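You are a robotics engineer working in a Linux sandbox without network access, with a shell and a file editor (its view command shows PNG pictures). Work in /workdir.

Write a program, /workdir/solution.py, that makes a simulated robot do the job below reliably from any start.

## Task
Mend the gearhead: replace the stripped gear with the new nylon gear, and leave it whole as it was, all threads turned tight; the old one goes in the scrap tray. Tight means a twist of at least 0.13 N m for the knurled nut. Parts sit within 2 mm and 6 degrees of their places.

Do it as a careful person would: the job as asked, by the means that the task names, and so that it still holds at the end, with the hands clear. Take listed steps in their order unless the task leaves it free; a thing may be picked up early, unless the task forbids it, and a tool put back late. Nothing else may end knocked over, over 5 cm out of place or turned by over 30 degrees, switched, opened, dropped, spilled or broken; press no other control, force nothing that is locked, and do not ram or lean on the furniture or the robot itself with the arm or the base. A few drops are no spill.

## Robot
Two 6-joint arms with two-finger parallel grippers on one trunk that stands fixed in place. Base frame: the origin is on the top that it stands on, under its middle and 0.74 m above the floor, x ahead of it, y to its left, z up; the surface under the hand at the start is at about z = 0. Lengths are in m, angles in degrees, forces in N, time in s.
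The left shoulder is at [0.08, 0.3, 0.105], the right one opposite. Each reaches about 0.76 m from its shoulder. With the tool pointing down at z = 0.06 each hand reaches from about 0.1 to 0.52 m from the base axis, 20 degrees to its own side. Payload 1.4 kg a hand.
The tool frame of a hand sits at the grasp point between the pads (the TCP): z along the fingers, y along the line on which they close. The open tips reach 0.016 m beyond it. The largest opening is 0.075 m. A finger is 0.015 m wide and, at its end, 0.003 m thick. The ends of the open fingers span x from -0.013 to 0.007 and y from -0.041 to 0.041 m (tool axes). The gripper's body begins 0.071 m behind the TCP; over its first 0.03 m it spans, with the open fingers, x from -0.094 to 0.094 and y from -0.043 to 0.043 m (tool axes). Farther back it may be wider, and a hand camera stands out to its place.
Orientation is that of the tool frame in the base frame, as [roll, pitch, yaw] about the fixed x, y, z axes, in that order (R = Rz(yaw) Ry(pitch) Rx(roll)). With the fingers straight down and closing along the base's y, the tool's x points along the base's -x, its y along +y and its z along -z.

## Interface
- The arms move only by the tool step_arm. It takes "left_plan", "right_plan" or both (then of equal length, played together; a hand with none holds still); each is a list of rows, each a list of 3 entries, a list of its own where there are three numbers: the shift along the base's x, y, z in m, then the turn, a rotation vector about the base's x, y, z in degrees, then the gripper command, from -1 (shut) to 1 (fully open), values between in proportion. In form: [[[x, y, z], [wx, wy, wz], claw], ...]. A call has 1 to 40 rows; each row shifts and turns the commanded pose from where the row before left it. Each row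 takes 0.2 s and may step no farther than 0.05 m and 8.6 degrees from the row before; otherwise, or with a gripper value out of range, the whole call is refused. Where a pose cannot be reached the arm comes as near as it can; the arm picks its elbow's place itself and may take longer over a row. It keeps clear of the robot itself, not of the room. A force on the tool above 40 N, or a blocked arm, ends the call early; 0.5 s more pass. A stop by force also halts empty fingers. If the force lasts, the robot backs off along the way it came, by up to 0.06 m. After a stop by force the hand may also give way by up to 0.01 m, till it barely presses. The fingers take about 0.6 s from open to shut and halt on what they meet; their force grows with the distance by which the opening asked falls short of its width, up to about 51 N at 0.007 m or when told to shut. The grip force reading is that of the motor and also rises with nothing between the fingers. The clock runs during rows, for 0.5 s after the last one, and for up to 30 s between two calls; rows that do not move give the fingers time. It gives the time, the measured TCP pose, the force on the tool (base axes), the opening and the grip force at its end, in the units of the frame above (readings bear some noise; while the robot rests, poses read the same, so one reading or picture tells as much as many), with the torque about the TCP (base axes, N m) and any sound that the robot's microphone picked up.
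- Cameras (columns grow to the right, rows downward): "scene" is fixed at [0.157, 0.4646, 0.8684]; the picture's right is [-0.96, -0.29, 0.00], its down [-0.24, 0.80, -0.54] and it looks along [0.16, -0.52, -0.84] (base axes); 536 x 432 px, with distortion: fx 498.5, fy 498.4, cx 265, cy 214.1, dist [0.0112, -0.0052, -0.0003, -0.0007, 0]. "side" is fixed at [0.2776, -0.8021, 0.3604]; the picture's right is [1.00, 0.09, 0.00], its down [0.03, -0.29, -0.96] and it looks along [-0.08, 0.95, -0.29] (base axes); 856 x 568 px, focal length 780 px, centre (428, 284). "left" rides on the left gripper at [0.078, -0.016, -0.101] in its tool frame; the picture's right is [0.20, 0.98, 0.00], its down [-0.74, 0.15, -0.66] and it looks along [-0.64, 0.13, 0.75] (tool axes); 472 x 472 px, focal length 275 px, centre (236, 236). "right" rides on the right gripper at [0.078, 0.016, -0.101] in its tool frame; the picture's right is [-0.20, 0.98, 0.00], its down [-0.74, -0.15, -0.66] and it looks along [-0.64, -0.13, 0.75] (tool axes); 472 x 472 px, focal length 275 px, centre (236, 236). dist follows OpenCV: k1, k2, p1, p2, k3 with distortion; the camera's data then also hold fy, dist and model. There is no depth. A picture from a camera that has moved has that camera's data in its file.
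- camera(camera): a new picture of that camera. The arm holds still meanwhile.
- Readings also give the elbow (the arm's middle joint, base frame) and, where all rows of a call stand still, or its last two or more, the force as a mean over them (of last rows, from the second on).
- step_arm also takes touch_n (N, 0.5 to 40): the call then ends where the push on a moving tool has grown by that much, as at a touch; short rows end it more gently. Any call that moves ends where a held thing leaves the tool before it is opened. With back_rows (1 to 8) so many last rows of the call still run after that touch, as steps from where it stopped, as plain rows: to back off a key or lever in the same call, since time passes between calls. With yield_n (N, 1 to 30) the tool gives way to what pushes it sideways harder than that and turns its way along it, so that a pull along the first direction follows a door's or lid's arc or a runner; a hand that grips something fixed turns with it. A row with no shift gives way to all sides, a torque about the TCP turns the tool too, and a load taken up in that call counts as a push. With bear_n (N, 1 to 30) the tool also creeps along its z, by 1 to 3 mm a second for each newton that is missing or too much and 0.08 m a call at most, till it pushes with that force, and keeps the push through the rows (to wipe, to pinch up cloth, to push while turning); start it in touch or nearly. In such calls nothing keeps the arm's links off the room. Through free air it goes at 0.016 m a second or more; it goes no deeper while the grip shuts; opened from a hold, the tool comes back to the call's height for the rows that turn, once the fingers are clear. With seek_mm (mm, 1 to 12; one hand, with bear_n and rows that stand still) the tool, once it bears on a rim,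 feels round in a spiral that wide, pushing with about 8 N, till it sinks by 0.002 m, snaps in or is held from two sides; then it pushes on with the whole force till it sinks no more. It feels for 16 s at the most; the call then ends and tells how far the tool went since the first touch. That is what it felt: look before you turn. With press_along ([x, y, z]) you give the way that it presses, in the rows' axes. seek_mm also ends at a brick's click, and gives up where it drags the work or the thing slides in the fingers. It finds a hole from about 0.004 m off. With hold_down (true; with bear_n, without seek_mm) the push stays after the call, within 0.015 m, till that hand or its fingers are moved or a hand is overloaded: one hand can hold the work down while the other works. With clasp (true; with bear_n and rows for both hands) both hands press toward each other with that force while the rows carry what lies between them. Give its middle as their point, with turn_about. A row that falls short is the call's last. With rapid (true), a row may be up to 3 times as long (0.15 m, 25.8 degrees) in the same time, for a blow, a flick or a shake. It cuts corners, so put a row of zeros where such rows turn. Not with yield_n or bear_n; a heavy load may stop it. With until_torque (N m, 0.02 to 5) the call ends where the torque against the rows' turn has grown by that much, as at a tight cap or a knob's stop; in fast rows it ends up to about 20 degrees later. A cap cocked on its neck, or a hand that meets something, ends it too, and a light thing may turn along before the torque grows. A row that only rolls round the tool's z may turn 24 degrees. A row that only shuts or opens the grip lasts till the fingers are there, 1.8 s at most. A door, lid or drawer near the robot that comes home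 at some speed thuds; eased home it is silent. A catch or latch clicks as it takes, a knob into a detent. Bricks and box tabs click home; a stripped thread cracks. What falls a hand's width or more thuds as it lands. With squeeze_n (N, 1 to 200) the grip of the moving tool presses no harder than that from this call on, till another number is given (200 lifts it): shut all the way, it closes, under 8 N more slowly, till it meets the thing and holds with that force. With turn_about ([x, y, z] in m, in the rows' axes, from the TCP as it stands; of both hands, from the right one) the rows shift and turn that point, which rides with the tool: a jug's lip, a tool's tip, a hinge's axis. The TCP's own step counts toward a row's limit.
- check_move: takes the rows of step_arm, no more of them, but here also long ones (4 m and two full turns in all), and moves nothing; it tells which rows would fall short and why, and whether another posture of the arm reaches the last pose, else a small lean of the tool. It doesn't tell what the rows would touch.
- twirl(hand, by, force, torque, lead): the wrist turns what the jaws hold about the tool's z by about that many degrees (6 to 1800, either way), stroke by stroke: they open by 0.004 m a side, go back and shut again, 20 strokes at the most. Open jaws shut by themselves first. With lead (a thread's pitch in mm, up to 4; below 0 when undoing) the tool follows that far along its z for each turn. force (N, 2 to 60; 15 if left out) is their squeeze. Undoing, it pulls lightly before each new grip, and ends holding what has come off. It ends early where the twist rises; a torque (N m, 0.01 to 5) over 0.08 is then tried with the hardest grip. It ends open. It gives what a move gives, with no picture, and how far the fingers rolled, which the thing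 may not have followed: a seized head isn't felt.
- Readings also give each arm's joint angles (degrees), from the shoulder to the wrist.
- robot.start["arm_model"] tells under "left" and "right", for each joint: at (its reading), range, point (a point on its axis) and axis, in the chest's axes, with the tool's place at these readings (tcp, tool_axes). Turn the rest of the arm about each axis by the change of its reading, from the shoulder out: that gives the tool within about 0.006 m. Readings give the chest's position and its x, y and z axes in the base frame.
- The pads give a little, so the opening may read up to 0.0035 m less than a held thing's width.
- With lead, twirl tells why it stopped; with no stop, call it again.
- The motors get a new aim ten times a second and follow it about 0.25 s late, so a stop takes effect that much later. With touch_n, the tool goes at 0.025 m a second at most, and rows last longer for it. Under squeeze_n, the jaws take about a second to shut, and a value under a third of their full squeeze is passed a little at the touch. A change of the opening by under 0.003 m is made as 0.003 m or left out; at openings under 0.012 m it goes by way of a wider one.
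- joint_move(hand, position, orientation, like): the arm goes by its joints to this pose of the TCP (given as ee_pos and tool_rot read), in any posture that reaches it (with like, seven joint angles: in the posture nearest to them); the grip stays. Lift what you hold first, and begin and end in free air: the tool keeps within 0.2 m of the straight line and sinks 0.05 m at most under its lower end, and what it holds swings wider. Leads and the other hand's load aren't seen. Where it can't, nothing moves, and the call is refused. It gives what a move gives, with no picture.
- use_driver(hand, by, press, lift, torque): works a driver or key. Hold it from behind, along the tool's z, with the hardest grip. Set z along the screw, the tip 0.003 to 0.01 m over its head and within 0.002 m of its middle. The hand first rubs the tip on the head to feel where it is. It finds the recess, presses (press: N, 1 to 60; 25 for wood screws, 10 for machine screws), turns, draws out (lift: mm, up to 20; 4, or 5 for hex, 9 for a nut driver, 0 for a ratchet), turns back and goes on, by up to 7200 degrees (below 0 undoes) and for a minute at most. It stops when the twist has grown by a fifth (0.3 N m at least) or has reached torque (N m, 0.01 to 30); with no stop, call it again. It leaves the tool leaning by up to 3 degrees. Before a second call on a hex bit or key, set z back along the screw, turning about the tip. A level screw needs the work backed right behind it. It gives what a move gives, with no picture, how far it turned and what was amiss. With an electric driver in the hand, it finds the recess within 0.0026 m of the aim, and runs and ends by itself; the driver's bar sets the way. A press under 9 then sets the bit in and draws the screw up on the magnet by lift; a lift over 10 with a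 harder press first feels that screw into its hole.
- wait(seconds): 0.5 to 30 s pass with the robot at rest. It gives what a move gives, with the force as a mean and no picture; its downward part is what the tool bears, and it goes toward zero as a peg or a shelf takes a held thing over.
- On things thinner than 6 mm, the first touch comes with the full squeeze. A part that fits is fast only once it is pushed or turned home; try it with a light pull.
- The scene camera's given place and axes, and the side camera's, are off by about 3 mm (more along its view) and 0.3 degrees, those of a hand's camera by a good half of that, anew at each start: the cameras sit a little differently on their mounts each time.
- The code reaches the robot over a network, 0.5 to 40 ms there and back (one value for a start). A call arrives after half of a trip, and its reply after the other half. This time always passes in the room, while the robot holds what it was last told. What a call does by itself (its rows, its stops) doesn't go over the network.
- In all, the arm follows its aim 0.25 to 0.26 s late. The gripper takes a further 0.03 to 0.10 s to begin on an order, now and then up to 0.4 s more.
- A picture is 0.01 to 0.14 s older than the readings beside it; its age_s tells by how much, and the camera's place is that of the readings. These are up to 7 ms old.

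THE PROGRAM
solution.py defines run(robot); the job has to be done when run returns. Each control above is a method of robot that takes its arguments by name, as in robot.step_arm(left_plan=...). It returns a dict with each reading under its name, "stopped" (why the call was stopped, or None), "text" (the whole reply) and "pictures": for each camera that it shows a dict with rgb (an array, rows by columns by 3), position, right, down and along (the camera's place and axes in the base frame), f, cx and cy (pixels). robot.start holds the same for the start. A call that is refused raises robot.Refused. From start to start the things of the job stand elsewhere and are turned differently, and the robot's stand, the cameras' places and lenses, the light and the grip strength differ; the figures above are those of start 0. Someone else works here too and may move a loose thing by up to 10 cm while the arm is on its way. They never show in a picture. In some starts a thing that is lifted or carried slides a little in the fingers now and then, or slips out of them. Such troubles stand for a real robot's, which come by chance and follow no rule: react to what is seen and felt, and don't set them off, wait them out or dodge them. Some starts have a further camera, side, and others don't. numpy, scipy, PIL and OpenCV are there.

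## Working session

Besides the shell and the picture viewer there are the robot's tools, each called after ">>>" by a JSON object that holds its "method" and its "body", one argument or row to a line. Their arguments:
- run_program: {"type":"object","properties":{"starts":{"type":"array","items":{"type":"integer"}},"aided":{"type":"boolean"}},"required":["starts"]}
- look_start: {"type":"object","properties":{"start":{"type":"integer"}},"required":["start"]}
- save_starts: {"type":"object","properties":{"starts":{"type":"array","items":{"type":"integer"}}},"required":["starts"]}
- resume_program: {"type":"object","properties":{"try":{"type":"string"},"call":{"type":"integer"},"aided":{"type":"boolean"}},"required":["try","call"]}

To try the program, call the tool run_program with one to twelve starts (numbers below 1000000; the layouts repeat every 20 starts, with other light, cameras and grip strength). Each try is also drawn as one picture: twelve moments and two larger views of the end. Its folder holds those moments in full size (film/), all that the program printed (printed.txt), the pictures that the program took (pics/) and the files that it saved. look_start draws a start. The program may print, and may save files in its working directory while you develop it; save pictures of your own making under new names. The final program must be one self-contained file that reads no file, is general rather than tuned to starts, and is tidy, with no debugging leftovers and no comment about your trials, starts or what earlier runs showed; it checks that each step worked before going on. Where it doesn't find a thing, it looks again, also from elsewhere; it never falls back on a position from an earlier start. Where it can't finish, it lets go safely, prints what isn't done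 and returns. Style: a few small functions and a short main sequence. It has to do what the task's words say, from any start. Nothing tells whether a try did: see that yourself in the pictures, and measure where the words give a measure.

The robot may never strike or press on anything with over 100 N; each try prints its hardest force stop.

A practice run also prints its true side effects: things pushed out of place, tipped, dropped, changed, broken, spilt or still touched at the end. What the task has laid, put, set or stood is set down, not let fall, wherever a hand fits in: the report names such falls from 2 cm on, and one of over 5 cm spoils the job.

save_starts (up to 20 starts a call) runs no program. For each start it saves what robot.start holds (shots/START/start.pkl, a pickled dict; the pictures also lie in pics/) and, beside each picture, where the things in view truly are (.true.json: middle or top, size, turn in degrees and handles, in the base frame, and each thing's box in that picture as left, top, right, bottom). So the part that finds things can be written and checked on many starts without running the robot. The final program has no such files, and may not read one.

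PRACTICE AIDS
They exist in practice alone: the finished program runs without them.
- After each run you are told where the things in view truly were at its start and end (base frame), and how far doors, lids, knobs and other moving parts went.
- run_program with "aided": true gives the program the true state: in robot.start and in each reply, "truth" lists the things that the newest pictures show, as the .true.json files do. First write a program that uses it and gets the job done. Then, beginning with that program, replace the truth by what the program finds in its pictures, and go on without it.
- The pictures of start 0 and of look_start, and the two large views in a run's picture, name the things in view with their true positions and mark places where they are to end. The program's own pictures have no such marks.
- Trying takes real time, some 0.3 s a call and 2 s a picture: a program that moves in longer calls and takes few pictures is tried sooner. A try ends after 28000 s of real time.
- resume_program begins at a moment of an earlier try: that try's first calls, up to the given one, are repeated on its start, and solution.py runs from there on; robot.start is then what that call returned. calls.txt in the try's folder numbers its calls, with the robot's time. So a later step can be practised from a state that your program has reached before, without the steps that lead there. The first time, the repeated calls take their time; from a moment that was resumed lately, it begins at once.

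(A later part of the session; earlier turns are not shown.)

>>> {"method": "run_program", "body": {
  "starts": [156,157,158,159,160,161,162,163,164,165,166,167],
  "aided": true
}}

```text
start 156: the program ran to its end; ended at 1122 s after 907 calls; force stops 0; side effects: none; picture: runs/031_start156/film.png
truly, at the start (base frame, m): gearhead cover middle [0.27, -0.08, 0.041], turned -90.0 degrees; new nylon gear middle [0.37, -0.193, 0.008], turned 20.0 degrees; output gear middle [0.27, -0.11, 0.051], turned -90.0 degrees; knurled nut middle [0.25, -0.021, 0.06], turned -90.0 degrees; knurled nut middle [0.29, -0.021, 0.06], turned -90.0 degrees; knurled nut middle [0.25, -0.139, 0.06], turned -90.0 degrees; knurled nut middle [0.289, -0.139, 0.06], turned -90.0 degrees; scrap top [0.216, 0.151, 0.004], turned -65.0 degrees; parts tray middle [0.34, -0.41, 0.01], turned -90.0 degrees; gearhead leaflet middle [0.556, -0.156, 0.133], turned -87.0 degrees; scrap tray middle [0.216, 0.151, 0.018], turned -65.0 degrees; taped stock carton middle [0.645, -0.53, 0.055], turned -94.0 degrees
truly, at the end (base frame, m): gearhead cover middle [0.27, -0.08, 0.041], turned -90.0 degrees; brass gear middle [0.27, -0.05, 0.031], turned -89.0 degrees; new nylon gear middle [0.27, -0.079, 0.039], turned 76.0 degrees; output gear middle [0.27, -0.11, 0.051], turned -97.0 degrees; knurled nut middle [0.251, -0.021, 0.059], turned 98.0 degrees; knurled nut middle [0.29, -0.021, 0.059], turned 90.0 degrees; knurled nut middle [0.251, -0.139, 0.059], turned 83.0 degrees; knurled nut middle [0.29, -0.139, 0.059], turned 115.0 degrees; scrap top [0.216, 0.151, 0.004], turned -65.0 degrees; parts tray middle [0.34, -0.41, 0.01], turned -90.0 degrees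; scrap tray middle [0.216, 0.151, 0.018], turned -65.0 degrees; gearhead leaflet middle [0.556, -0.156, 0.133], turned -87.0 degrees; taped stock carton middle [0.645, -0.53, 0.055], turned -94.0 degrees
The cover has slipped from the fingers; trying again
The cover has slipped from the fingers; trying again

start 157: the program ran to its end; ended at 1047 s after 822 calls; force stops 0; side effects: none; picture: runs/031_start157/film.png
truly, at the start (base frame, m): gearhead cover middle [0.32, -0.08, 0.041], turned -90.0 degrees; new nylon gear middle [0.353, -0.293, 0.008], turned -92.0 degrees; output gear middle [0.32, -0.11, 0.051], turned -90.0 degrees; knurled nut middle [0.3, -0.021, 0.06], turned -90.0 degrees; knurled nut middle [0.34, -0.021, 0.06], turned -90.0 degrees; knurled nut middle [0.3, -0.139, 0.06], turned -90.0 degrees; knurled nut middle [0.339, -0.139, 0.06], turned -90.0 degrees; scrap top [0.351, 0.131, 0.004], turned -92.0 degrees; parts tray middle [0.39, -0.41, 0.01], turned -90.0 degrees; scrap tray middle [0.351, 0.131, 0.018], turned -92.0 degrees; gearhead leaflet middle [0.533, -0.084, 0.133], turned -91.0 degrees; taped stock carton middle [0.695, -0.53, 0.055], turned -94.0 degrees
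truly, at the end (base frame, m): gearhead cover middle [0.32, -0.081, 0.041], turned -90.0 degrees; brass gear middle [0.32, -0.051, 0.031], turned -90.0 degrees; new nylon gear middle [0.32, -0.079, 0.039], turned -21.0 degrees; output gear middle [0.32, -0.11, 0.051], turned -107.0 degrees; knurled nut middle [0.301, -0.021, 0.059], turned 94.0 degrees; knurled nut middle [0.34, -0.021, 0.059], turned 71.0 degrees; knurled nut middle [0.301, -0.139, 0.059], turned 88.0 degrees; knurled nut middle [0.34, -0.139, 0.059], turned 83.0 degrees; stripped gear middle [0.35, 0.131, 0.012], turned -110.0 degrees; scrap top [0.351, 0.131, 0.004], turned -92.0 degrees; parts tray middle [0.39, -0.41, 0.01], turned -90.0 degrees; scrap tray middle [0.351, 0.131, 0.018], turned -92.0 degrees; gearhead leaflet middle [0.533, -0.084, 0.133], turned -91.0 degrees
The cover has slipped from the fingers; trying again
The output gear has slipped from the fingers; trying again

start 158: the program ran to its end; ended at 1040 s after 841 calls; force stops 0; side effects: none; picture: runs/031_start158/film.png
truly, at the start (base frame, m): gearhead cover middle [0.27, 0.02, 0.041], turned -90.0 degrees; new nylon gear middle [0.342, -0.024, 0.008], turned 67.0 degrees; output gear middle [0.27, -0.01, 0.051], turned -90.0 degrees; knurled nut middle [0.25, 0.079, 0.06], turned -90.0 degrees; knurled nut middle [0.29, 0.079, 0.06], turned -90.0 degrees; knurled nut middle [0.25, -0.039, 0.06], turned -90.0 degrees; knurled nut middle [0.289, -0.039, 0.06], turned -90.0 degrees; scrap top [0.222, 0.21, 0.004], turned -123.0 degrees; parts tray middle [0.34, -0.31, 0.01], turned -90.0 degrees; gearhead leaflet middle [0.541, 0.136, 0.133], turned -87.0 degrees; scrap tray middle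 [0.222, 0.21, 0.018], turned -123.0 degrees; taped stock carton middle [0.645, -0.43, 0.055], turned -94.0 degrees
truly, at the end (base frame, m): gearhead cover middle [0.27, 0.02, 0.041], turned -90.0 degrees; output gear middle [0.27, -0.01, 0.051], turned -95.0 degrees; knurled nut middle [0.251, 0.079, 0.059], turned 94.0 degrees; knurled nut middle [0.289, 0.079, 0.059], turned 97.0 degrees; knurled nut middle [0.25, -0.039, 0.059], turned 96.0 degrees; knurled nut middle [0.289, -0.039, 0.059], turned 85.0 degrees; stripped gear middle [0.219, 0.21, 0.012], turned -49.0 degrees; scrap top [0.222, 0.21, 0.004], turned -123.0 degrees; parts tray middle [0.34, -0.31, 0.01], turned -90.0 degrees; scrap tray middle [0.222, 0.21, 0.018], turned -123.0 degrees; gearhead leaflet middle [0.541, 0.136, 0.133], turned -87.0 degrees; taped stock carton middle [0.645, -0.43, 0.055], turned -94.0 degrees
The cover has slipped from the fingers; trying again
The cover has slipped from the fingers; trying again

start 159: the program ran to its end; ended at 1500 s after 1370 calls; force stops 0; side effects: none; picture: runs/031_start159/film.png
truly, at the start (base frame, m): gearhead cover middle [0.32, -0.08, 0.041], turned -90.0 degrees; new nylon gear middle [0.232, -0.135, 0.008], turned -122.0 degrees; output gear middle [0.32, -0.11, 0.051], turned -90.0 degrees; knurled nut middle [0.3, -0.021, 0.06], turned -90.0 degrees; knurled nut middle [0.34, -0.021, 0.06], turned -90.0 degrees; knurled nut middle [0.3, -0.139, 0.06], turned -90.0 degrees; knurled nut middle [0.339, -0.139, 0.06], turned -90.0 degrees; scrap top [0.372, 0.208, 0.004], turned -115.0 degrees; scrap tray middle [0.372, 0.208, 0.018], turned -115.0 degrees; parts tray middle [0.39, -0.41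, 0.01], turned -90.0 degrees; gearhead leaflet middle [0.616, -0.069, 0.133], turned -105.0 degrees; taped stock carton middle [0.695, -0.53, 0.055], turned -94.0 degrees
truly, at the end (base frame, m): gearhead cover middle [0.216, -0.132, 0.016], turned -90.0 degrees; brass gear middle [0.32, -0.051, 0.031], turned -90.0 degrees; new nylon gear middle [0.32, -0.079, 0.039], turned -105.0 degrees; output gear middle [0.32, -0.11, 0.051], turned -96.0 degrees; knurled nut middle [0.294, -0.263, 0.007], turned 28.0 degrees; knurled nut middle [0.347, -0.26, 0.007], turned 55.0 degrees; knurled nut middle [0.263, -0.22, 0.007], turned 7.0 degrees; knurled nut middle [0.319, -0.221, 0.007], turned 63.0 degrees; stripped gear middle [0.368, 0.206, 0.012], turned -55.0 degrees; scrap top [0.372, 0.208, 0.004], turned -115.0 degrees; parts tray middle [0.39, -0.41, 0.01], turned -90.0 degrees; scrap tray middle [0.372, 0.208, 0.018], turned -115.0 degrees; gearhead leaflet middle [0.616, -0.069, 0.133], turned -105.0 degrees
The output gear has slipped from the fingers; trying again
The cover has slipped from the fingers; trying again
The cover has slipped from the fingers; trying again
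The cover has slipped from the fingers; trying again
Stopped: the cover cannot be picked up. Not done: put on the cover, put on the nut, put on the nut, put on the nut, put on the nut.

start 160: the program ran to its end; ended at 976 s after 770 calls; force stops 0; side effects: none; picture: runs/031_start160/film.png
truly, at the start (base frame, m): gearhead cover middle [0.32, -0.08, 0.041], turned -90.0 degrees; new nylon gear middle [0.258, -0.239, 0.008], turned -179.0 degrees; output gear middle [0.32, -0.11, 0.051], turned -90.0 degrees; knurled nut middle [0.3, -0.021, 0.06], turned -90.0 degrees; knurled nut middle [0.34, -0.021, 0.06], turned -90.0 degrees; knurled nut middle [0.3, -0.139, 0.06], turned -90.0 degrees; knurled nut middle [0.339, -0.139, 0.06], turned -90.0 degrees; scrap top [0.481, 0.233, 0.004], turned -128.0 degrees; scrap tray middle [0.481, 0.233, 0.018], turned -128.0 degrees; parts tray middle [0.39, -0.41, 0.01], turned -90.0 degrees; gearhead leaflet middle [0.548, -0.09, 0.133], turned -102.0 degrees; taped stock carton middle [0.695, -0.53, 0.055], turned -94.0 degrees
truly, at the end (base frame, m): gearhead cover middle [0.32, -0.08, 0.041], turned -90.0 degrees; new nylon gear middle [0.32, -0.079, 0.039], turned -104.0 degrees; output gear middle [0.32, -0.11, 0.051], turned -84.0 degrees; knurled nut middle [0.301, -0.021, 0.059], turned 89.0 degrees; knurled nut middle [0.34, -0.021, 0.059], turned 91.0 degrees; knurled nut middle [0.301, -0.139, 0.059], turned -178.0 degrees; knurled nut middle [0.34, -0.139, 0.059], turned 92.0 degrees; stripped gear middle [0.476, 0.237, 0.012], turned -51.0 degrees; scrap top [0.481, 0.233, 0.004], turned -128.0 degrees; parts tray middle [0.39, -0.41, 0.01], turned -90.0 degrees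; scrap tray middle [0.481, 0.233, 0.018], turned -128.0 degrees; gearhead leaflet middle [0.548, -0.09, 0.133], turned -102.0 degrees
The cover has slipped from the fingers; trying again
The cover has slipped from the fingers; trying again

start 161: the program ran to its end; ended at 1144 s after 924 calls; force stops 0; side effects: none; picture: runs/031_start161/film.png
truly, at the start (base frame, m): gearhead cover middle [0.27, -0.08, 0.041], turned -90.0 degrees; new nylon gear middle [0.372, 0.007, 0.008], turned -176.0 degrees; output gear middle [0.27, -0.11, 0.051], turned -90.0 degrees; knurled nut middle [0.25, -0.021, 0.06], turned -90.0 degrees; knurled nut middle [0.29, -0.021, 0.06], turned -90.0 degrees; knurled nut middle [0.25, -0.139, 0.06], turned -90.0 degrees; knurled nut middle [0.289, -0.139, 0.06], turned -90.0 degrees; scrap top [0.209, 0.162, 0.004], turned -56.0 degrees; parts tray middle [0.34, -0.41, 0.01], turned -90.0 degrees; scrap tray middle [0.209, 0.162, 0.018], turned -56.0 degrees; gearhead leaflet middle [0.578, -0.012, 0.133], turned -77.0 degrees; taped stock carton middle [0.645, -0.53, 0.055], turned -94.0 degrees
truly, at the end (base frame, m): gearhead cover middle [0.27, -0.081, 0.041], turned -90.0 degrees; brass gear middle [0.27, -0.05, 0.031], turned -93.0 degrees; new nylon gear middle [0.27, -0.079, 0.039], turned -142.0 degrees; output gear middle [0.27, -0.11, 0.051], turned 178.0 degrees; knurled nut middle [0.251, -0.021, 0.059], turned 102.0 degrees; knurled nut middle [0.29, -0.021, 0.059], turned 91.0 degrees; knurled nut middle [0.251, -0.139, 0.059], turned 95.0 degrees; knurled nut middle [0.29, -0.139, 0.059], turned -107.0 degrees; stripped gear middle [0.21, 0.16, 0.012], turned -60.0 degrees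; scrap top [0.209, 0.162, 0.004], turned -56.0 degrees; parts tray middle [0.34, -0.41, 0.01], turned -90.0 degrees; scrap tray middle [0.209, 0.162, 0.018], turned -56.0 degrees; taped stock carton middle [0.645, -0.53, 0.055], turned -94.0 degrees; gearhead leaflet middle [0.578, -0.012, 0.133], turned -77.0 degrees
The cover has slipped from the fingers; trying again
The output gear has slipped from the fingers; trying again
The nut is not in the fingers; trying again

start 162: the program ran to its end; ended at 1000 s after 812 calls; force stops 0; side effects: none; picture: runs/031_start162/film.png
truly, at the start (base frame, m): gearhead cover middle [0.32, -0.03, 0.041], turned -90.0 degrees; new nylon gear middle [0.277, -0.213, 0.008], turned 15.0 degrees; output gear middle [0.32, -0.06, 0.051], turned -90.0 degrees; knurled nut middle [0.3, 0.029, 0.06], turned -90.0 degrees; knurled nut middle [0.34, 0.029, 0.06], turned -90.0 degrees; knurled nut middle [0.3, -0.089, 0.06], turned -90.0 degrees; knurled nut middle [0.339, -0.089, 0.06], turned -90.0 degrees; scrap top [0.337, 0.3, 0.004], turned -68.0 degrees; scrap tray middle [0.337, 0.3, 0.018], turned -68.0 degrees; parts tray middle [0.39, -0.36, 0.01], turned -90.0 degrees; gearhead leaflet middle [0.627, -0.024, 0.133], turned -75.0 degrees; taped stock carton middle [0.695, -0.48, 0.055], turned -94.0 degrees
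truly, at the end (base frame, m): gearhead cover middle [0.32, -0.03, 0.041], turned -90.0 degrees; new nylon gear middle [0.32, -0.03, 0.039], turned 76.0 degrees; output gear middle [0.32, -0.06, 0.051], turned -110.0 degrees; knurled nut middle [0.301, 0.029, 0.059], turned 88.0 degrees; knurled nut middle [0.34, 0.029, 0.059], turned 84.0 degrees; knurled nut middle [0.301, -0.089, 0.059], turned 100.0 degrees; knurled nut middle [0.34, -0.089, 0.059], turned 89.0 degrees; stripped gear middle [0.337, 0.301, 0.012], turned -39.0 degrees; scrap top [0.337, 0.3, 0.004], turned -68.0 degrees; scrap tray middle [0.337, 0.3, 0.018], turned -68.0 degrees; parts tray middle [0.39, -0.36, 0.01], turned -90.0 degrees
The cover has slipped from the fingers; trying again
The cover has slipped from the fingers; trying again

start 163: the program ran to its end; ended at 991 s after 771 calls; force stops 0; side effects: none; picture: runs/031_start163/film.png
truly, at the start (base frame, m): gearhead cover middle [0.22, -0.13, 0.041], turned -90.0 degrees; new nylon gear middle [0.3, -0.22, 0.008], turned -164.0 degrees; output gear middle [0.22, -0.16, 0.051], turned -90.0 degrees; knurled nut middle [0.2, -0.071, 0.06], turned -90.0 degrees; knurled nut middle [0.24, -0.071, 0.06], turned -90.0 degrees; knurled nut middle [0.2, -0.189, 0.06], turned -90.0 degrees; knurled nut middle [0.239, -0.189, 0.06], turned -90.0 degrees; scrap top [0.245, 0.064, 0.004], turned -121.0 degrees; parts tray middle [0.29, -0.46, 0.01], turned -90.0 degrees; scrap tray middle [0.245, 0.064, 0.018], turned -121.0 degrees; gearhead leaflet middle [0.512, -0.017, 0.133], turned -78.0 degrees; taped stock carton middle [0.595, -0.58, 0.055], turned -94.0 degrees
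truly, at the end (base frame, m): gearhead cover middle [0.22, -0.13, 0.041], turned -90.0 degrees; brass gear middle [0.22, -0.1, 0.031], turned -93.0 degrees; new nylon gear middle [0.22, -0.129, 0.039], turned -101.0 degrees; output gear middle [0.22, -0.16, 0.051], turned -87.0 degrees; knurled nut middle [0.201, -0.071, 0.059], turned 112.0 degrees; knurled nut middle [0.24, -0.071, 0.059], turned 72.0 degrees; knurled nut middle [0.201, -0.189, 0.059], turned 90.0 degrees; knurled nut middle [0.24, -0.189, 0.059], turned 85.0 degrees; stripped gear middle [0.248, 0.065, 0.012], turned -65.0 degrees; scrap top [0.245, 0.065, 0.004], turned -121.0 degrees; parts tray middle [0.29, -0.46, 0.01], turned -90.0 degrees; scrap tray middle [0.245, 0.065, 0.018], turned -121.0 degrees; gearhead leaflet middle [0.512, -0.017, 0.133], turned -78.0 degrees; taped stock carton middle [0.595, -0.58, 0.055], turned -94.0 degrees
The output gear has slipped from the fingers; trying again
The cover has slipped from the fingers; trying again
The cover has slipped from the fingers; trying again

start 164: the program ran to its end; ended at 744 s after 589 calls; force stops 0; side effects: none; picture: runs/031_start164/film.png
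truly, at the start (base frame, m): gearhead cover middle [0.27, 0.02, 0.041], turned -90.0 degrees; new nylon gear middle [0.093, 0.002, 0.008], turned 99.0 degrees; output gear middle [0.27, -0.01, 0.051], turned -90.0 degrees; knurled nut middle [0.25, 0.079, 0.06], turned -90.0 degrees; knurled nut middle [0.29, 0.079, 0.06], turned -90.0 degrees; knurled nut middle [0.25, -0.039, 0.06], turned -90.0 degrees; knurled nut middle [0.289, -0.039, 0.06], turned -90.0 degrees; scrap top [0.38, 0.342, 0.004], turned -61.0 degrees; scrap tray middle [0.38, 0.342, 0.018], turned -61.0 degrees; parts tray middle [0.34, -0.31, 0.01], turned -90.0 degrees; taped stock carton middle [0.645, -0.43, 0.055], turned -94.0 degrees; gearhead leaflet middle [0.573, -0.016, 0.133], turned -79.0 degrees
truly, at the end (base frame, m): gearhead cover middle [0.375, -0.098, 0.016], turned -89.0 degrees; brass gear middle [0.27, 0.049, 0.031], turned -90.0 degrees; new nylon gear middle [0.093, 0.002, 0.008], turned 99.0 degrees; output gear middle [0.27, -0.01, 0.051], turned -90.0 degrees; knurled nut middle [0.231, 0.165, 0.007], turned 115.0 degrees; knurled nut middle [0.19, 0.126, 0.007], turned 38.0 degrees; knurled nut middle [0.222, -0.123, 0.007], turned 44.0 degrees; knurled nut middle [0.189, -0.083, 0.007], turned 123.0 degrees; stripped gear middle [0.27, 0.021, 0.039], turned -90.0 degrees; scrap top [0.38, 0.342, 0.004], turned -61.0 degrees; parts tray middle [0.34, -0.31, 0.01], turned -90.0 degrees; scrap tray middle [0.38, 0.342, 0.018], turned -61.0 degrees; taped stock carton middle [0.645, -0.43, 0.055], turned -94.0 degrees; gearhead leaflet middle [0.573, -0.016, 0.133], turned -79.0 degrees
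The cover has slipped from the fingers; trying again
Stopped: the cover cannot be picked up. Not done: take off the cover, take off the output gear, take off the stripped gear, put on the new gear, put on the output gear, put on the cover, put on the nut, put on the nut, put on the nut, put on the nut.

start 165: the program ran to its end; ended at 1070 s after 834 calls; force stops 0; side effects: none; picture: runs/031_start165/film.png
truly, at the start (base frame, m): gearhead cover middle [0.32, -0.13, 0.041], turned -90.0 degrees; new nylon gear middle [0.301, -0.271, 0.008], turned -166.0 degrees; output gear middle [0.32, -0.16, 0.051], turned -90.0 degrees; knurled nut middle [0.3, -0.071, 0.06], turned -90.0 degrees; knurled nut middle [0.34, -0.071, 0.06], turned -90.0 degrees; knurled nut middle [0.3, -0.189, 0.06], turned -90.0 degrees; knurled nut middle [0.339, -0.189, 0.06], turned -90.0 degrees; scrap top [0.426, 0.135, 0.004], turned -74.0 degrees; scrap tray middle [0.426, 0.135, 0.018], turned -74.0 degrees; gearhead leaflet middle [0.563, -0.184, 0.133], turned -93.0 degrees; parts tray middle [0.39, -0.46, 0.01], turned -90.0 degrees; taped stock carton middle [0.695, -0.58, 0.055], turned -94.0 degrees
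truly, at the end (base frame, m): gearhead cover middle [0.32, -0.13, 0.041], turned -90.0 degrees; brass gear middle [0.32, -0.101, 0.031], turned -90.0 degrees; new nylon gear middle [0.32, -0.129, 0.039], turned -76.0 degrees; output gear middle [0.32, -0.16, 0.051], turned -96.0 degrees; knurled nut middle [0.301, -0.071, 0.059], turned 96.0 degrees; knurled nut middle [0.34, -0.071, 0.059], turned 87.0 degrees; knurled nut middle [0.301, -0.189, 0.059], turned 90.0 degrees; knurled nut middle [0.34, -0.189, 0.059], turned 89.0 degrees; stripped gear middle [0.427, 0.133, 0.012], turned -75.0 degrees; parts tray middle [0.39, -0.46, 0.01], turned -90.0 degrees; scrap tray middle [0.426, 0.135, 0.018], turned -74.0 degrees; gearhead leaflet middle [0.563, -0.184, 0.133], turned -93.0 degrees
The cover has slipped from the fingers; trying again
The cover has slipped from the fingers; trying again

start 166: the program ran to its end; ended at 1072 s after 831 calls; force stops 0; side effects: none; picture: runs/031_start166/film.png
truly, at the start (base frame, m): gearhead cover middle [0.22, -0.13, 0.041], turned -90.0 degrees; new nylon gear middle [0.218, -0.327, 0.008], turned -65.0 degrees; output gear middle [0.22, -0.16, 0.051], turned -90.0 degrees; knurled nut middle [0.2, -0.071, 0.06], turned -90.0 degrees; knurled nut middle [0.24, -0.071, 0.06], turned -90.0 degrees; knurled nut middle [0.2, -0.189, 0.06], turned -90.0 degrees; knurled nut middle [0.239, -0.189, 0.06], turned -90.0 degrees; scrap top [0.227, 0.215, 0.004], turned -109.0 degrees; gearhead leaflet middle [0.467, -0.133, 0.133], turned -74.0 degrees; scrap tray middle [0.227, 0.215, 0.018], turned -109.0 degrees; parts tray middle [0.29, -0.46, 0.01], turned -90.0 degrees; taped stock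 carton middle [0.595, -0.58, 0.055], turned -94.0 degrees
truly, at the end (base frame, m): gearhead cover middle [0.22, -0.13, 0.041], turned -90.0 degrees; new nylon gear middle [0.22, -0.13, 0.039], turned 76.0 degrees; output gear middle [0.22, -0.16, 0.051], turned -71.0 degrees; knurled nut middle [0.201, -0.071, 0.059], turned 166.0 degrees; knurled nut middle [0.239, -0.071, 0.059], turned -112.0 degrees; knurled nut middle [0.201, -0.189, 0.059], turned 101.0 degrees; knurled nut middle [0.24, -0.189, 0.059], turned 89.0 degrees; stripped gear middle [0.228, 0.216, 0.012], turned -65.0 degrees; scrap top [0.227, 0.215, 0.004], turned -109.0 degrees; scrap tray middle [0.227, 0.215, 0.018], turned -109.0 degrees; parts tray middle [0.29, -0.46, 0.01], turned -90.0 degrees; gearhead leaflet middle [0.467, -0.133, 0.133], turned -74.0 degrees; taped stock carton middle [0.595, -0.58, 0.055], turned -94.0 degrees
The cover has slipped from the fingers; trying again
The right hand was stopped on its way; trying again
The output gear has slipped from the fingers; trying again

start 167: the program ran to its end; ended at 985 s after 787 calls; force stops 0; side effects: none; picture: runs/031_start167/film.png
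truly, at the start (base frame, m): gearhead cover middle [0.32, -0.08, 0.041], turned -90.0 degrees; new nylon gear middle [0.152, -0.1, 0.008], turned 56.0 degrees; output gear middle [0.32, -0.11, 0.051], turned -90.0 degrees; knurled nut middle [0.3, -0.021, 0.06], turned -90.0 degrees; knurled nut middle [0.34, -0.021, 0.06], turned -90.0 degrees; knurled nut middle [0.3, -0.139, 0.06], turned -90.0 degrees; knurled nut middle [0.339, -0.139, 0.06], turned -90.0 degrees; scrap top [0.428, 0.192, 0.004], turned -107.0 degrees; scrap tray middle [0.428, 0.192, 0.018], turned -107.0 degrees; parts tray middle [0.39, -0.41, 0.01], turned -90.0 degrees; gearhead leaflet middle [0.647, -0.122, 0.133], turned -86.0 degrees; taped stock carton middle [0.695, -0.53, 0.055], turned -94.0 degrees
truly, at the end (base frame, m): gearhead cover middle [0.32, -0.08, 0.041], turned -90.0 degrees; new nylon gear middle [0.32, -0.08, 0.039], turned 76.0 degrees; output gear middle [0.32, -0.11, 0.051], turned -110.0 degrees; knurled nut middle [0.301, -0.021, 0.059], turned 92.0 degrees; knurled nut middle [0.34, -0.021, 0.059], turned 87.0 degrees; knurled nut middle [0.301, -0.139, 0.059], turned 87.0 degrees; knurled nut middle [0.34, -0.139, 0.059], turned 84.0 degrees; stripped gear middle [0.427, 0.197, 0.012], turned -35.0 degrees; scrap top [0.428, 0.192, 0.004], turned -107.0 degrees; parts tray middle [0.39, -0.41, 0.01], turned -90.0 degrees; scrap tray middle [0.428, 0.192, 0.018], turned -107.0 degrees; gearhead leaflet middle [0.647, -0.122, 0.133], turned -86.0 degrees
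The cover has slipped from the fingers; trying again
The cover has slipped from the fingers; trying again
```

```bash
cd /workdir; for s in 156 157 158 159 160 161 162 163 164 165 166 167; do echo "== $s"; grep -A2 'injected\|MISHAP' runs/031_start$s/log.txt | grep 'injected\|MISHAP\|truth' | cut -c1-170; grep -c LIES runs/031_start$s/log.txt; done
```

```text
== 156
@@@@@ injected drop of cover
     truth: gearhead cover [262, -79, 73] t21 y-90
  # MISHAP the cover has slipped from the fingers
@@@@@ injected drop of cover
     truth: gearhead cover [196, -85, 25] t7 y-93 | knurled nut [179, -35, 7] t3 y142
  # MISHAP the cover has slipped from the fingers
5
== 157
@@@@@ injected drop of cover
     truth: gearhead cover [250, -87, 26] t9 y-95 | knurled nut [233, -158, 7] t9 y124
  # MISHAP the cover has slipped from the fingers
@@@@@ injected drop of output gear
     truth: output gear [306, -191, 27] t28 y-142
  # MISHAP the output gear has slipped from the fingers
2
== 158
@@@@@ injected drop of cover
     truth: gearhead cover [187, -32, 20] t5 y-98 | knurled nut [205, -117, 7] t0 y93
  # MISHAP the cover has slipped from the fingers
     truth: gearhead cover [187, -32, 20] t6 y-99
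@@@@@ injected drop of cover
     truth: brass gear [270, 50, 31] t0 y-87 | gearhead cover [246, -28, 51] t37 y-112 | new nylon gear [270, 21, 39] t0 y101 | output gear [269, -10, 51] t2 y-95
  # MISHAP the cover has slipped from the fingers
4
== 159
@@@@@ injected drop of output gear
     truth: knurled nut [263, -220, 7] t0 y7 | knurled nut [295, -261, 7] t0 y30 | knurled nut [347, -260, 7] t0 y55 | output gear [320, -248, 22] t90 y-19
  # MISHAP the output gear has slipped from the fingers
     truth: output gear [321, -248, 22] t90 y-18
@@@@@ injected drop of cover
     truth: gearhead cover [443, -114, 19] t176 y-72 | new nylon gear [320, -79, 39] t0 y-105 | output gear [320, -110, 51] t0 y-96
  # MISHAP the cover has slipped from the fingers
     truth: gearhead cover [442, -112, 16] t177 y-71
  # MISHAP the cover has slipped from the fingers
  # MISHAP the cover has slipped from the fingers
32
== 160
@@@@@ injected drop of cover
     truth: gearhead cover [320, -80, 41] t0 y-90 | output gear [320, -110, 51] t0 y-90
  # MISHAP the cover has slipped from the fingers
@@@@@ injected drop of cover
     truth: gearhead cover [240, -100, 20] t6 y-95
  # MISHAP the cover has slipped from the fingers
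1
== 161
@@@@@ injected drop of cover
     truth: gearhead cover [187, -90, 17] t0 y-93 | knurled nut [199, -124, 9] t90 y75
  # MISHAP the cover has slipped from the fingers
     truth: knurled nut [199, -125, 9] t90 y75
@@@@@ injected drop of output gear
     truth: brass gear [270, -50, 31] t0 y-93 | new nylon gear [270, -79, 39] t0 y-141 | output gear [371, -101, 17] t120 y-136
  # MISHAP the output gear has slipped from the fingers
     truth: output gear [342, -70, 17] t120 y-26
  # MISHAP the nut is not in the fingers
     truth: knurled nut [262, -216, 9] t90 y-175
6
== 162
@@@@@ injected drop of cover
     truth: gearhead cover [299, -93, 51] t28 y-100 | output gear [319, -61, 51] t4 y-90
  # MISHAP the cover has slipped from the fingers
@@@@@ injected drop of cover
     truth: gearhead cover [237, -74, 17] t0 y-91
  # MISHAP the cover has slipped from the fingers
2
== 163
@@@@@ injected drop of output gear
     truth: output gear [160, -124, 26] t0 y-96
  # MISHAP the output gear has slipped from the fingers
@@@@@ injected drop of cover
     truth: brass gear [220, -100, 31] t0 y-92 | gearhead cover [252, -160, 52] t31 y-144 | knurled nut [308, -176, 7] t0 y72 | new nylon gear [220, -129, 39] t1 y-101 | 
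  # MISHAP the cover has slipped from the fingers
  # MISHAP the cover has slipped from the fingers
1
== 164
@@@@@ injected drop of cover
     truth: gearhead cover [392, -31, 19] t178 y-142
  # MISHAP the cover has slipped from the fingers
     truth: gearhead cover [393, -31, 16] t177 y-140
12
== 165
@@@@@ injected drop of cover
     truth: gearhead cover [256, -119, 27] t4 y-92 | knurled nut [235, -166, 7] t1 y147
  # MISHAP the cover has slipped from the fingers
@@@@@ injected drop of cover
     truth: gearhead cover [240, -127, 20] t5 y-103
  # MISHAP the cover has slipped from the fingers
4
== 166
@@@@@ injected drop of cover
     truth: gearhead cover [217, -127, 76] t0 y-90
  # MISHAP the cover has slipped from the fingers
  # MISHAP the right hand was stopped on its way
@@@@@ injected drop of output gear
     truth: output gear [273, -246, 24] t45 y148
  # MISHAP the output gear has slipped from the fingers
2
== 167
@@@@@ injected drop of cover
     truth: gearhead cover [402, -148, 17] t0 y-91
  # MISHAP the cover has slipped from the fingers
@@@@@ injected drop of cover
     truth: gearhead cover [395, -170, 20] t5 y-83
  # MISHAP the cover has slipped from the fingers
1
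```

```bash
cd /workdir; for s in 159 164; do echo "== $s"; grep 'LIES\|pinch\|MISHAP\|TROUBLE\|truth: .*cover\|=====\|set down' runs/031_start$s/log.txt | cut -c1-150 | awk '/take off cover/{f=1} f' | uniq | tail -75; done
```

```text
== 159
     truth: gearhead cover [215, -132, 16] t177 y-90
  # LIES cover score 1.00 [ 213. -136.    2.] tilt 2 views 5
  # pinch 0.33 [ 212.23 -135.34   29.2 ] [ 0.02 -0.03 -1.  ] 0.06 0.0
     truth: gearhead cover [215, -132, 54] t177 y-90
     truth: gearhead cover [212, -133, 46] t177 y-91
     truth: gearhead cover [214, -134, 24] t178 y-90
     truth: gearhead cover [214, -133, 20] t178 y-90
     truth: gearhead cover [214, -133, 17] t178 y-91
     truth: gearhead cover [214, -133, 16] t178 y-91
  # set down 2.64
     truth: gearhead cover [214, -132, 16] t177 y-90
  # LIES cover score 1.00 [ 212. -136.    2.] tilt 1 views 5
  # pinch 0.23 [ 211.69 -135.16   28.61] [ 0.   -0.02 -1.  ] 0.06 0.0
     truth: gearhead cover [215, -132, 16] t177 y-90
     truth: gearhead cover [215, -131, 55] t177 y-90
     truth: gearhead cover [211, -135, 44] t177 y-90
     truth: gearhead cover [215, -133, 24] t179 y-90
     truth: gearhead cover [215, -133, 21] t179 y-90
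     truth: gearhead cover [215, -133, 17] t178 y-90
     truth: gearhead cover [216, -133, 16] t178 y-90
     truth: gearhead cover [215, -133, 16] t178 y-90
  # set down 2.05
     truth: gearhead cover [216, -132, 16] t177 y-90
  # LIES cover score 1.00 [ 213. -136.    3.] tilt 2 views 5
  # pinch 0.26 [ 212.79 -135.03   29.82] [-0.   -0.04 -1.  ] 0.06 0.0
     truth: gearhead cover [217, -131, 53] t177 y-90
     truth: gearhead cover [212, -135, 44] t178 y-90
     truth: gearhead cover [214, -134, 23] t179 y-90
     truth: gearhead cover [215, -133, 21] t179 y-90
     truth: gearhead cover [214, -134, 17] t179 y-90
     truth: gearhead cover [215, -133, 17] t179 y-90
  # set down 3.49
     truth: gearhead cover [215, -133, 16] t177 y-90
  # LIES cover score 1.00 [ 212. -136.    2.] tilt 2 views 5
  # pinch 0.34 [ 211.8  -135.43   29.19] [ 0.02 -0.02 -1.  ] 0.06 0.0
     truth: gearhead cover [216, -132, 56] t177 y-90
     truth: gearhead cover [212, -133, 45] t177 y-91
     truth: gearhead cover [217, -134, 22] t178 y-91
     truth: gearhead cover [216, -134, 20] t178 y-91
     truth: gearhead cover [215, -133, 17] t178 y-90
     truth: gearhead cover [215, -133, 16] t178 y-90
     truth: gearhead cover [215, -133, 16] t177 y-90
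  # set down 2.02
     truth: gearhead cover [215, -132, 16] t177 y-90
  # LIES cover score 1.01 [ 213. -136.    1.] tilt 1 views 5
  # pinch 0.25 [ 212.7  -135.39   28.36] [-0.   -0.02 -1.  ] 0.06 0.0
     truth: gearhead cover [217, -131, 56] t177 y-90
     truth: gearhead cover [212, -136, 44] t178 y-90
     truth: gearhead cover [215, -134, 24] t178 y-90
     truth: gearhead cover [216, -134, 21] t178 y-90
     truth: gearhead cover [215, -134, 19] t178 y-90
     truth: gearhead cover [215, -132, 16] t178 y-90
  # set down 1.37
     truth: gearhead cover [215, -132, 16] t177 y-90
  # LIES cover score 1.01 [ 213. -136.    1.] tilt 1 views 5
  # pinch 0.28 [ 212.45 -135.27   28.44] [ 0.01 -0.01 -1.  ] 0.06 0.0
     truth: gearhead cover [216, -132, 16] t177 y-90
     truth: gearhead cover [215, -132, 55] t177 y-90
     truth: gearhead cover [210, -136, 45] t177 y-90
     truth: gearhead cover [215, -132, 23] t178 y-90
     truth: gearhead cover [215, -132, 21] t178 y-90
     truth: gearhead cover [215, -133, 17] t177 y-90
     truth: gearhead cover [215, -132, 16] t178 y-90
  # set down 1.95
     truth: gearhead cover [215, -132, 16] t177 y-90
  # LIES cover score 1.00 [ 212. -136.    3.] tilt 2 views 5
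  # pinch 0.27 [ 211.98 -135.18   29.71] [ 0.01 -0.04 -1.  ] 0.06 0.0
     truth: gearhead cover [216, -131, 51] t178 y-90
     truth: gearhead cover [211, -134, 41] t179 y-90
     truth: gearhead cover [216, -133, 18] t179 y-89
     truth: gearhead cover [215, -134, 17] t179 y-89
     truth: gearhead cover [216, -133, 17] t180 y-90
  # set down 7.42
     truth: gearhead cover [216, -132, 16] t177 y-90
  # TROUBLE the cover cannot be picked up
== 164
  # pinch 0.36 [ 379.19 -104.26   29.69] [ 0.01 -0.04 -1.  ] 0.06 0.0
     truth: gearhead cover [374, -99, 50] t176 y-90
     truth: gearhead cover [373, -95, 41] t178 y-90
     truth: gearhead cover [373, -99, 22] t179 y-90
     truth: gearhead cover [374, -99, 20] t179 y-90
     truth: gearhead cover [374, -99, 18] t179 y-90
     truth: gearhead cover [374, -99, 17] t179 y-90
  # set down 4.33
     truth: gearhead cover [375, -98, 16] t177 y-90
  # LIES cover score 1.08 [ 381. -103.    1.] tilt 1 views 5
  # pinch 0.34 [ 380.83 -102.62   28.2 ] [ 0.   -0.01 -1.  ] 0.06 0.0
     truth: gearhead cover [374, -98, 16] t177 y-90
     truth: gearhead cover [375, -98, 50] t176 y-90
     truth: gearhead cover [375, -95, 45] t177 y-90
     truth: gearhead cover [372, -100, 19] t177 y-90
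     truth: gearhead cover [373, -100, 18] t178 y-90
     truth: gearhead cover [374, -99, 17] t178 y-90
     truth: gearhead cover [374, -99, 16] t178 y-90
  # set down 1.76
     truth: gearhead cover [374, -99, 16] t177 y-90
  # LIES cover score 1.09 [ 380. -104.    2.] tilt 2 views 5
  # pinch 0.37 [ 380.11 -103.64   29.24] [ 0.01 -0.03 -1.  ] 0.06 0.0
     truth: gearhead cover [374, -98, 48] t176 y-90
     truth: gearhead cover [373, -94, 42] t177 y-90
     truth: gearhead cover [373, -99, 21] t178 y-90
     truth: gearhead cover [373, -99, 19] t178 y-91
     truth: gearhead cover [374, -99, 17] t179 y-90
  # set down 3.35
     truth: gearhead cover [375, -99, 16] t177 y-90
  # LIES cover score 1.09 [ 380. -104.    3.] tilt 2 views 5
  # pinch 0.32 [ 380.47 -103.05   29.53] [ 0.   -0.04 -1.  ] 0.06 0.0
     truth: gearhead cover [374, -99, 16] t177 y-90
     truth: gearhead cover [375, -98, 50] t176 y-90
     truth: gearhead cover [374, -94, 42] t178 y-90
     truth: gearhead cover [372, -98, 22] t179 y-90
     truth: gearhead cover [373, -99, 20] t179 y-90
     truth: gearhead cover [374, -99, 19] t179 y-90
     truth: gearhead cover [374, -98, 17] t179 y-90
     truth: gearhead cover [374, -99, 17] t179 y-90
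  # set down 3.65
     truth: gearhead cover [374, -98, 16] t177 y-90
  # LIES cover score 1.07 [ 381. -103.    1.] tilt 1 views 5
  # pinch 0.33 [ 380.57 -102.86   28.46] [ 0.   -0.02 -1.  ] 0.06 0.0
     truth: gearhead cover [374, -98, 48] t176 y-90
     truth: gearhead cover [375, -95, 43] t177 y-90
     truth: gearhead cover [373, -98, 23] t178 y-90
     truth: gearhead cover [372, -99, 20] t178 y-90
     truth: gearhead cover [373, -99, 19] t178 y-90
     truth: gearhead cover [373, -98, 18] t178 y-90
     truth: gearhead cover [373, -98, 16] t178 y-90
  # set down 2.28
     truth: gearhead cover [373, -98, 16] t177 y-90
  # LIES cover score 1.08 [ 380. -103.    2.] tilt 1 views 5
  # pinch 0.34 [ 379.39 -102.67   28.99] [ 0.   -0.02 -1.  ] 0.06 0.0
     truth: gearhead cover [373, -97, 49] t176 y-90
     truth: gearhead cover [374, -95, 42] t177 y-90
     truth: gearhead cover [372, -100, 21] t178 y-90
     truth: gearhead cover [373, -100, 19] t178 y-90
     truth: gearhead cover [374, -99, 19] t178 y-90
     truth: gearhead cover [374, -99, 18] t178 y-90
     truth: gearhead cover [374, -99, 16] t178 y-90
  # set down 3.28
     truth: gearhead cover [374, -99, 16] t177 y-90
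  # LIES cover score 1.09 [ 381. -104.    2.] tilt 1 views 5
  # pinch 0.38 [ 380.34 -103.47   28.75] [ 0.01 -0.02 -1.  ] 0.06 0.0
     truth: gearhead cover [374, -98, 49] t176 y-90
     truth: gearhead cover [375, -95, 45] t177 y-90
     truth: gearhead cover [371, -99, 19] t177 y-90
     truth: gearhead cover [373, -99, 18] t178 y-90
     truth: gearhead cover [375, -98, 16] t178 y-90
     truth: gearhead cover [375, -98, 17] t178 y-90
     truth: gearhead cover [374, -98, 17] t179 y-90
  # set down 2.63
     truth: gearhead cover [375, -98, 16] t177 y-89
  # TROUBLE the cover cannot be picked up
```

```bash
cd /workdir; f() { grep -v 'locate\|# at\|camera\|search' runs/031_start$1/log.txt | grep -n -B$3 -A3 "$2" | cut -c1-230 | tail -$4; }; echo == 163; f 163 'MISHAP the cover' 16 22; echo == 166; f 166 'MISHAP the right' 14 20; echo == 159;  f 159 'MISHAP the cover' 9 30
```

```text
== 163
732-  # cover share 0.43 n 59 [  0.5   0.9   0.1  -0.1   0.1 -12. ] [ 216.187 -126.927   24.101] -0.7264349637228329
--
776-453 step r n12 d[ -6.7 -42.2  70.9] w[ 13.1  -2.1 180.7] g75.0  -> t586/1443 [ 349.3 -277.9  124.7] F [1.8, -0.4, 0.3] Mz -0.06 o74.9 gf0 
777-  # cover share 1.00 n 158 [-0.3 -0.1  0.1 -0.1 -0.1 13.4] [ 346.966 -254.874    0.09 ] -179.2313706593312
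778-455 step r n11 d[ 5.8 35.   2. ] w[   9.2    2.8 -178.7] g75.0  -> t589/1448 [ 355.  -242.3  127.2] F [3.4, -0.4, 2.8] Mz 0.02 o74.9 gf0 
779-  # cover share 1.00 n 158 [-0.3  0.5  0.1 -1.2 -0.1  7.8] [ 346.333 -255.618    0.101] -179.55082259077216
780-457 step r n3 d[ -1.2  -0.8 -66.5] w[-0.  -0.2 -0.8] g71.0  -> t591/1453 [ 354.4 -242.8   61.6] F [1.1, -0.6, 1.2] Mz -0.01 o71.0 gf0 
781-  # cover share 0.99 n 157 [-0.3  1.3  0.1 -1.7 -0.1  8.8] [ 346.487 -255.389    0.131] -179.4969362946338
782-459 step r n2 d[ -0.2   0.1 -11. ] w[-0.1  0.1  0.1] g71.0  -> t592/1456 [ 354. -243.   50.] F [-1.6, 0.1, -0.2] Mz 0.02 o71.0 gf0 
783-460 step r n2 d[  0.1   0.3 -15.5] w[-0.   0.   0.1] g71.0  -> t593/1457 [ 354.7 -242.6   36.1] F [0.5, -0.7, 0.5] Mz 0.0 o71.0 gf0 
784-461 step r n1 d[-0.5  0.2 -4.2] w[-0.   0.1  0.2] g71.0  -> t594/1458 [ 354.3 -242.4   32.1] F [0.3, -0.4, 1.0] Mz -0.02 o71.0 gf0 
785-  # take [-0.34  0.3  -1.55]
786-462 step r n2 d[0. 0. 0.] w[0. 0. 0.] g0.0  -> t595/1460 [ 354.4 -242.3   32. ] F [0.5, -0.65, 1.32] Mz 0.01 o57.8 gf52 
787-     truth: gearhead cover [351, -258, 17] t0 y90
788-  # hold share 0.99 n 127 [-0.5  0.   0.1 -0.9 -5.5  3.3] [-17.616   0.038  29.504] [0.319 0.063]
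789-  # carry [ 62.92  62.93  62.94  62.95  62.97  62.99  72.01 109.02 109.03 109.04 109.04 109.04 124.52 124.52 124.52 124.5  124.48 124.46 124.43 124.39 124.36 124.32 124.28 124.24 124.2  124.17 124.13]
790-464 step r n29 d[-140.4  104.2   94. ] w[ -5.4  -3.7 179.2] g0.0  -> t596/1464 [ 346.6 -236.9   63.9] F [1.6, 0.9, 0.6] Mz -0.07 o0.0 gf12 stopped in row 4 (right hand): the held thing left the tool; the commanded pose is now 
791-     truth: gearhead cover [347, -258, 17] t0 y90
792:  # MISHAP the cover has slipped from the fingers
793-465 step r n1 d[0. 0. 0.] w[0. 0. 0.] g67.0  -> t597/1466 [ 346.6 -236.5   63.8] F [0.33, -0.14, -0.15] Mz 0.03 o67.4 gf0 
794-466 step r n4 d[ 0.8 -0.2 63.1] w[-0.  -0.1 -0.1] g67.0  -> t598/1467 [ 347.6 -236.7  124.8] F [0.2, 0.3, -1.0] Mz 0.02 o67.4 gf0 
795-467 step r n3 d[ 0.1  0.  -0. ] w[ 0.   0.1 -0. ] g75.0  -> t600/1469 [ 347.4 -237.1  125.2] F [-0.3, 0.1, -0.2] Mz -0.01 o74.9 gf0 
== 166
628-363 step l n1 d[0.3 0.1 5.9] w[-0.2 -0.3  0.8] g0.0  -> t519/1301 [229.5 214.7  27. ] F [0.7, 0.4, 4.8] Mz -0.04 o19.0 gf55 
629-  # set down 2.93
630-364 step l n3 d[ 0.4  0.4 29.9] w[-0. -0.  0.] g29.0  -> t520/1304 [225.9 216.2  47.9] F [0.4, -0.2, -0.7] Mz -0.01 o28.9 gf0 
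631-     truth: stripped gear [228, 216, 12] t0 y-65
632-365 step l n4 d[-1.4  1.4 71.5] w[ 0.   0.3 -0. ] g29.0  -> t521/1307 [226.1 216.6 120.9] F [0.6, 0.5, -1.9] Mz -0.01 o28.9 gf0 
633-=== checkpoint 07 after call 366
634-===== put on new gear
635-367 step l n5 d[ 26.5 105.9  -1.6] w[ 0.5  0.5 28.5] g29.0  -> t524/1311 [251.8 323.9 120.5] F [-1.8, -0.8, -0.8] Mz 0.04 o28.9 gf0 
636-368 step r n3 d[-36.9   3.5   0.3] w[ 0.   0.1 -6.5] g39.5  -> t525/1312 [ 219.2 -324.5  126.8] F [1.8, -0.9, 1.4] Mz 0.05 o39.8 gf0 
637-  # new gear share 0.99 n 199 [-0.3 -0.1  0.1 -0.2 -0.2 18. ] [ 222.299 -323.52     0.114] -2.9695318362671967
638-370 step r n10 d[ -2.2   0.2 -75.3] w[ 0.1 -1.1 56.3] g33.5  -> t529/1319 [ 215.2 -329.1   49.6] F [-0.5, 0.0, 0.2] Mz -0.03 o33.8 gf0 
639-     truth: brass gear [220, -101, 31] t0 y-90
640-  # new gear share 0.99 n 188 [ 0.   0.   0.2  0.4 -0.5 -1.9] [ 222.53  -323.723    0.228] 24.921096567776267
641-372 step r n15 d[ 2.7  4.4 -7. ] w[ -0.1   1.5 -91.2] g33.5  -> t531/1324 [ 214.9 -325.3   46.3] F [-0.6, -1.4, 0.7] Mz 0.05 o33.8 gf0  right hand out of reach, approached as far as the arm can: row 7 (row 7: the arm would mee
642:  # MISHAP the right hand was stopped on its way
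643-373 step r n1 d[0. 0. 0.] w[0. 0. 0.] g43.8  -> t532/1326 [ 216.  -324.9   46.7] F [-0.37, -0.09, -0.27] Mz -0.04 o43.9 gf0 
644-374 step r n4 d[ 1.9  0.6 77. ] w[-0.  -0.  -0.2] g43.8  -> t534/1327 [ 219.1 -323.8  123. ] F [-0.6, -0.4, -0.5] Mz -0.07 o43.9 gf0 
645-375 step r n5 d[ 1.9 -0.1  1. ] w[  0.    1.  -50.4] g39.5  -> t536/1330 [ 222.2 -325.   124.9] F [0.3, -1.7, 1.9] Mz 0.07 o39.8 gf0 
== 159
852-     truth: gearhead cover [442, -112, 16] t177 y-71
853-512 step r n3 d[-1.1 -1.3  4.3] w[ 0.1 -0.2  0.2] g75.0  -> t643/1569 [ 330.  -115.3  122.6] F [0.1, -0.1, 0.5] Mz 0.05 o74.7 gf0 
--
1175-786 step r n10 d[-1.   1.8 -0.5] w[ -5.7  -3.3 142.7] g73.0  -> t917/2068 [ 209.9 -129.2  124.3] F [-0.3, -1.8, -0.5] Mz -0.02 o74.7 gf0 
1176-788 step r n2 d[  2.6   5.5 -57.7] w[-0.1 -0.1  0.4] g73.0  -> t918/2071 [ 212.6 -123.2   70. ] F [-1.0, 0.5, 1.3] Mz 0.0 o74.7 gf0 
1177-790 step r n3 d[  0.    0.5 -34.4] w[ 0.1 -0.3  0.1] g73.0  -> t919/2074 [ 213.8 -121.4   35.5] F [0.5, 1.0, 0.3] Mz -0.05 o74.7 gf0 
1178-791 step r n1 d[-0.9 -0.9 -2.9] w[-0.2  0.  -0. ] g73.0  -> t920/2075 [ 211.7 -122.5   32.1] F [1.2, 1.1, 0.0] Mz 0.01 o74.7 gf0 
1179-  # take [ 0.83 -0.11 -0.5 ]
1180-792 step r n2 d[0. 0. 0.] w[0. 0. 0.] g0.0  -> t921/2078 [ 212.  -122.8   31.6] F [0.2, 0.09, 0.31] Mz -0.01 o58.0 gf52 
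1181-     truth: gearhead cover [214, -133, 16] t177 y-90
1182-794 step r n10 d[ 0.4 -0.8 45.1] w[-0. -0. -0.] g0.0  -> t923/2084 [ 211.6 -124.4   61.4] F [-1.3, -1.6, -1.6] Mz -0.02 o0.0 gf41 stopped in row 8 (right hand): the held thing left the tool; the commanded pose is now the meas
1183-     truth: gearhead cover [216, -133, 16] t177 y-90
1184:  # MISHAP the cover has slipped from the fingers
1185-795 step r n1 d[0. 0. 0.] w[0. 0. 0.] g67.0  -> t924/2085 [ 211.6 -124.    61.2] F [-0.04, -0.57, -0.22] Mz -0.01 o66.7 gf0 
1186-796 step r n4 d[ 0.8 -1.  65.1] w[ 0. -0.  0.] g67.0  -> t926/2088 [ 211.2 -126.4  126.4] F [-0.1, -1.1, -0.8] Mz 0.02 o66.7 gf0 
1187-797 step r n5 d[ 0.9 -0.4  1.3] w[ 1.7 -0.3 57. ] g75.0  -> t928/2091 [ 214.6 -125.3  129. ] F [1.6, 1.3, 1.7] Mz -0.01 o74.7 gf0 
--
1417-994 step r n10 d[-0.7  2.8 -0.5] w[ -2.2  -3.1 142. ] g73.0  -> t1123/2519 [ 212.3 -123.6  126.3] F [0.0, -1.5, -0.7] Mz -0.02 o75.0 gf0 
1418-996 step r n2 d[  0.5   1.9 -61.5] w[-0.2 -0.2  0.8] g73.0  -> t1124/2522 [ 210.5 -121.7   65.9] F [-0.6, -0.6, 1.9] Mz 0.0 o75.0 gf0 
1419-998 step r n3 d[  2.3   1.2 -32.4] w[ 0.  -0.3 -0.1] g73.0  -> t1126/2525 [ 212.5 -121.4   34.1] F [0.6, -1.4, 0.6] Mz -0.01 o75.0 gf0 
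1420-999 step r n1 d[ 0.4  0.6 -3.4] w[ 0.1  0.2 -0.3] g73.0  -> t1126/2526 [ 213.  -120.8   29.4] F [0.4, -0.6, 0.1] Mz 0.01 o75.0 gf0 
1421-  # take [0.05 0.17 0.13]
1422-1000 step r n2 d[0. 0. 0.] w[0. 0. 0.] g0.0  -> t1128/2528 [ 213.2 -120.9   29.2] F [-0.2, 0.51, 1.66] Mz -0.01 o57.7 gf52 
1423-     truth: gearhead cover [215, -131, 16] t177 y-91
1424-1002 step r n10 d[ 0.4 -0.8 45.1] w[-0. -0. -0.] g0.0  -> t1130/2533 [ 215.3 -121.5   63.6] F [-1.9, -2.3, -1.2] Mz -0.04 o0.0 gf38 stopped in row 9 (right hand): the held thing left the tool; the commanded pose is now the me
1425-     truth: gearhead cover [217, -130, 16] t177 y-91
1426:  # MISHAP the cover has slipped from the fingers
1427-1003 step r n1 d[0. 0. 0.] w[0. 0. 0.] g67.0  -> t1131/2535 [ 215.3 -121.1   63.4] F [-0.04, 0.27, 0.26] Mz 0.02 o67.3 gf0 
1428-1004 step r n4 d[ 0.1 -0.9 63.1] w[ 0.1 -0.1  0.1] g67.0  -> t1133/2536 [ 215.8 -123.1  125.4] F [-2.0, -2.6, -1.9] Mz -0.01 o67.3 gf0 
1429-1005 step r n3 d[  0.2 -18.3  -0. ] w[ 0.8 -0.2 -0.4] g75.0  -> t1134/2539 [ 216.1 -142.8  125.3] F [-0.9, 1.1, -1.3] Mz -0.03 o75.0 gf0 
```

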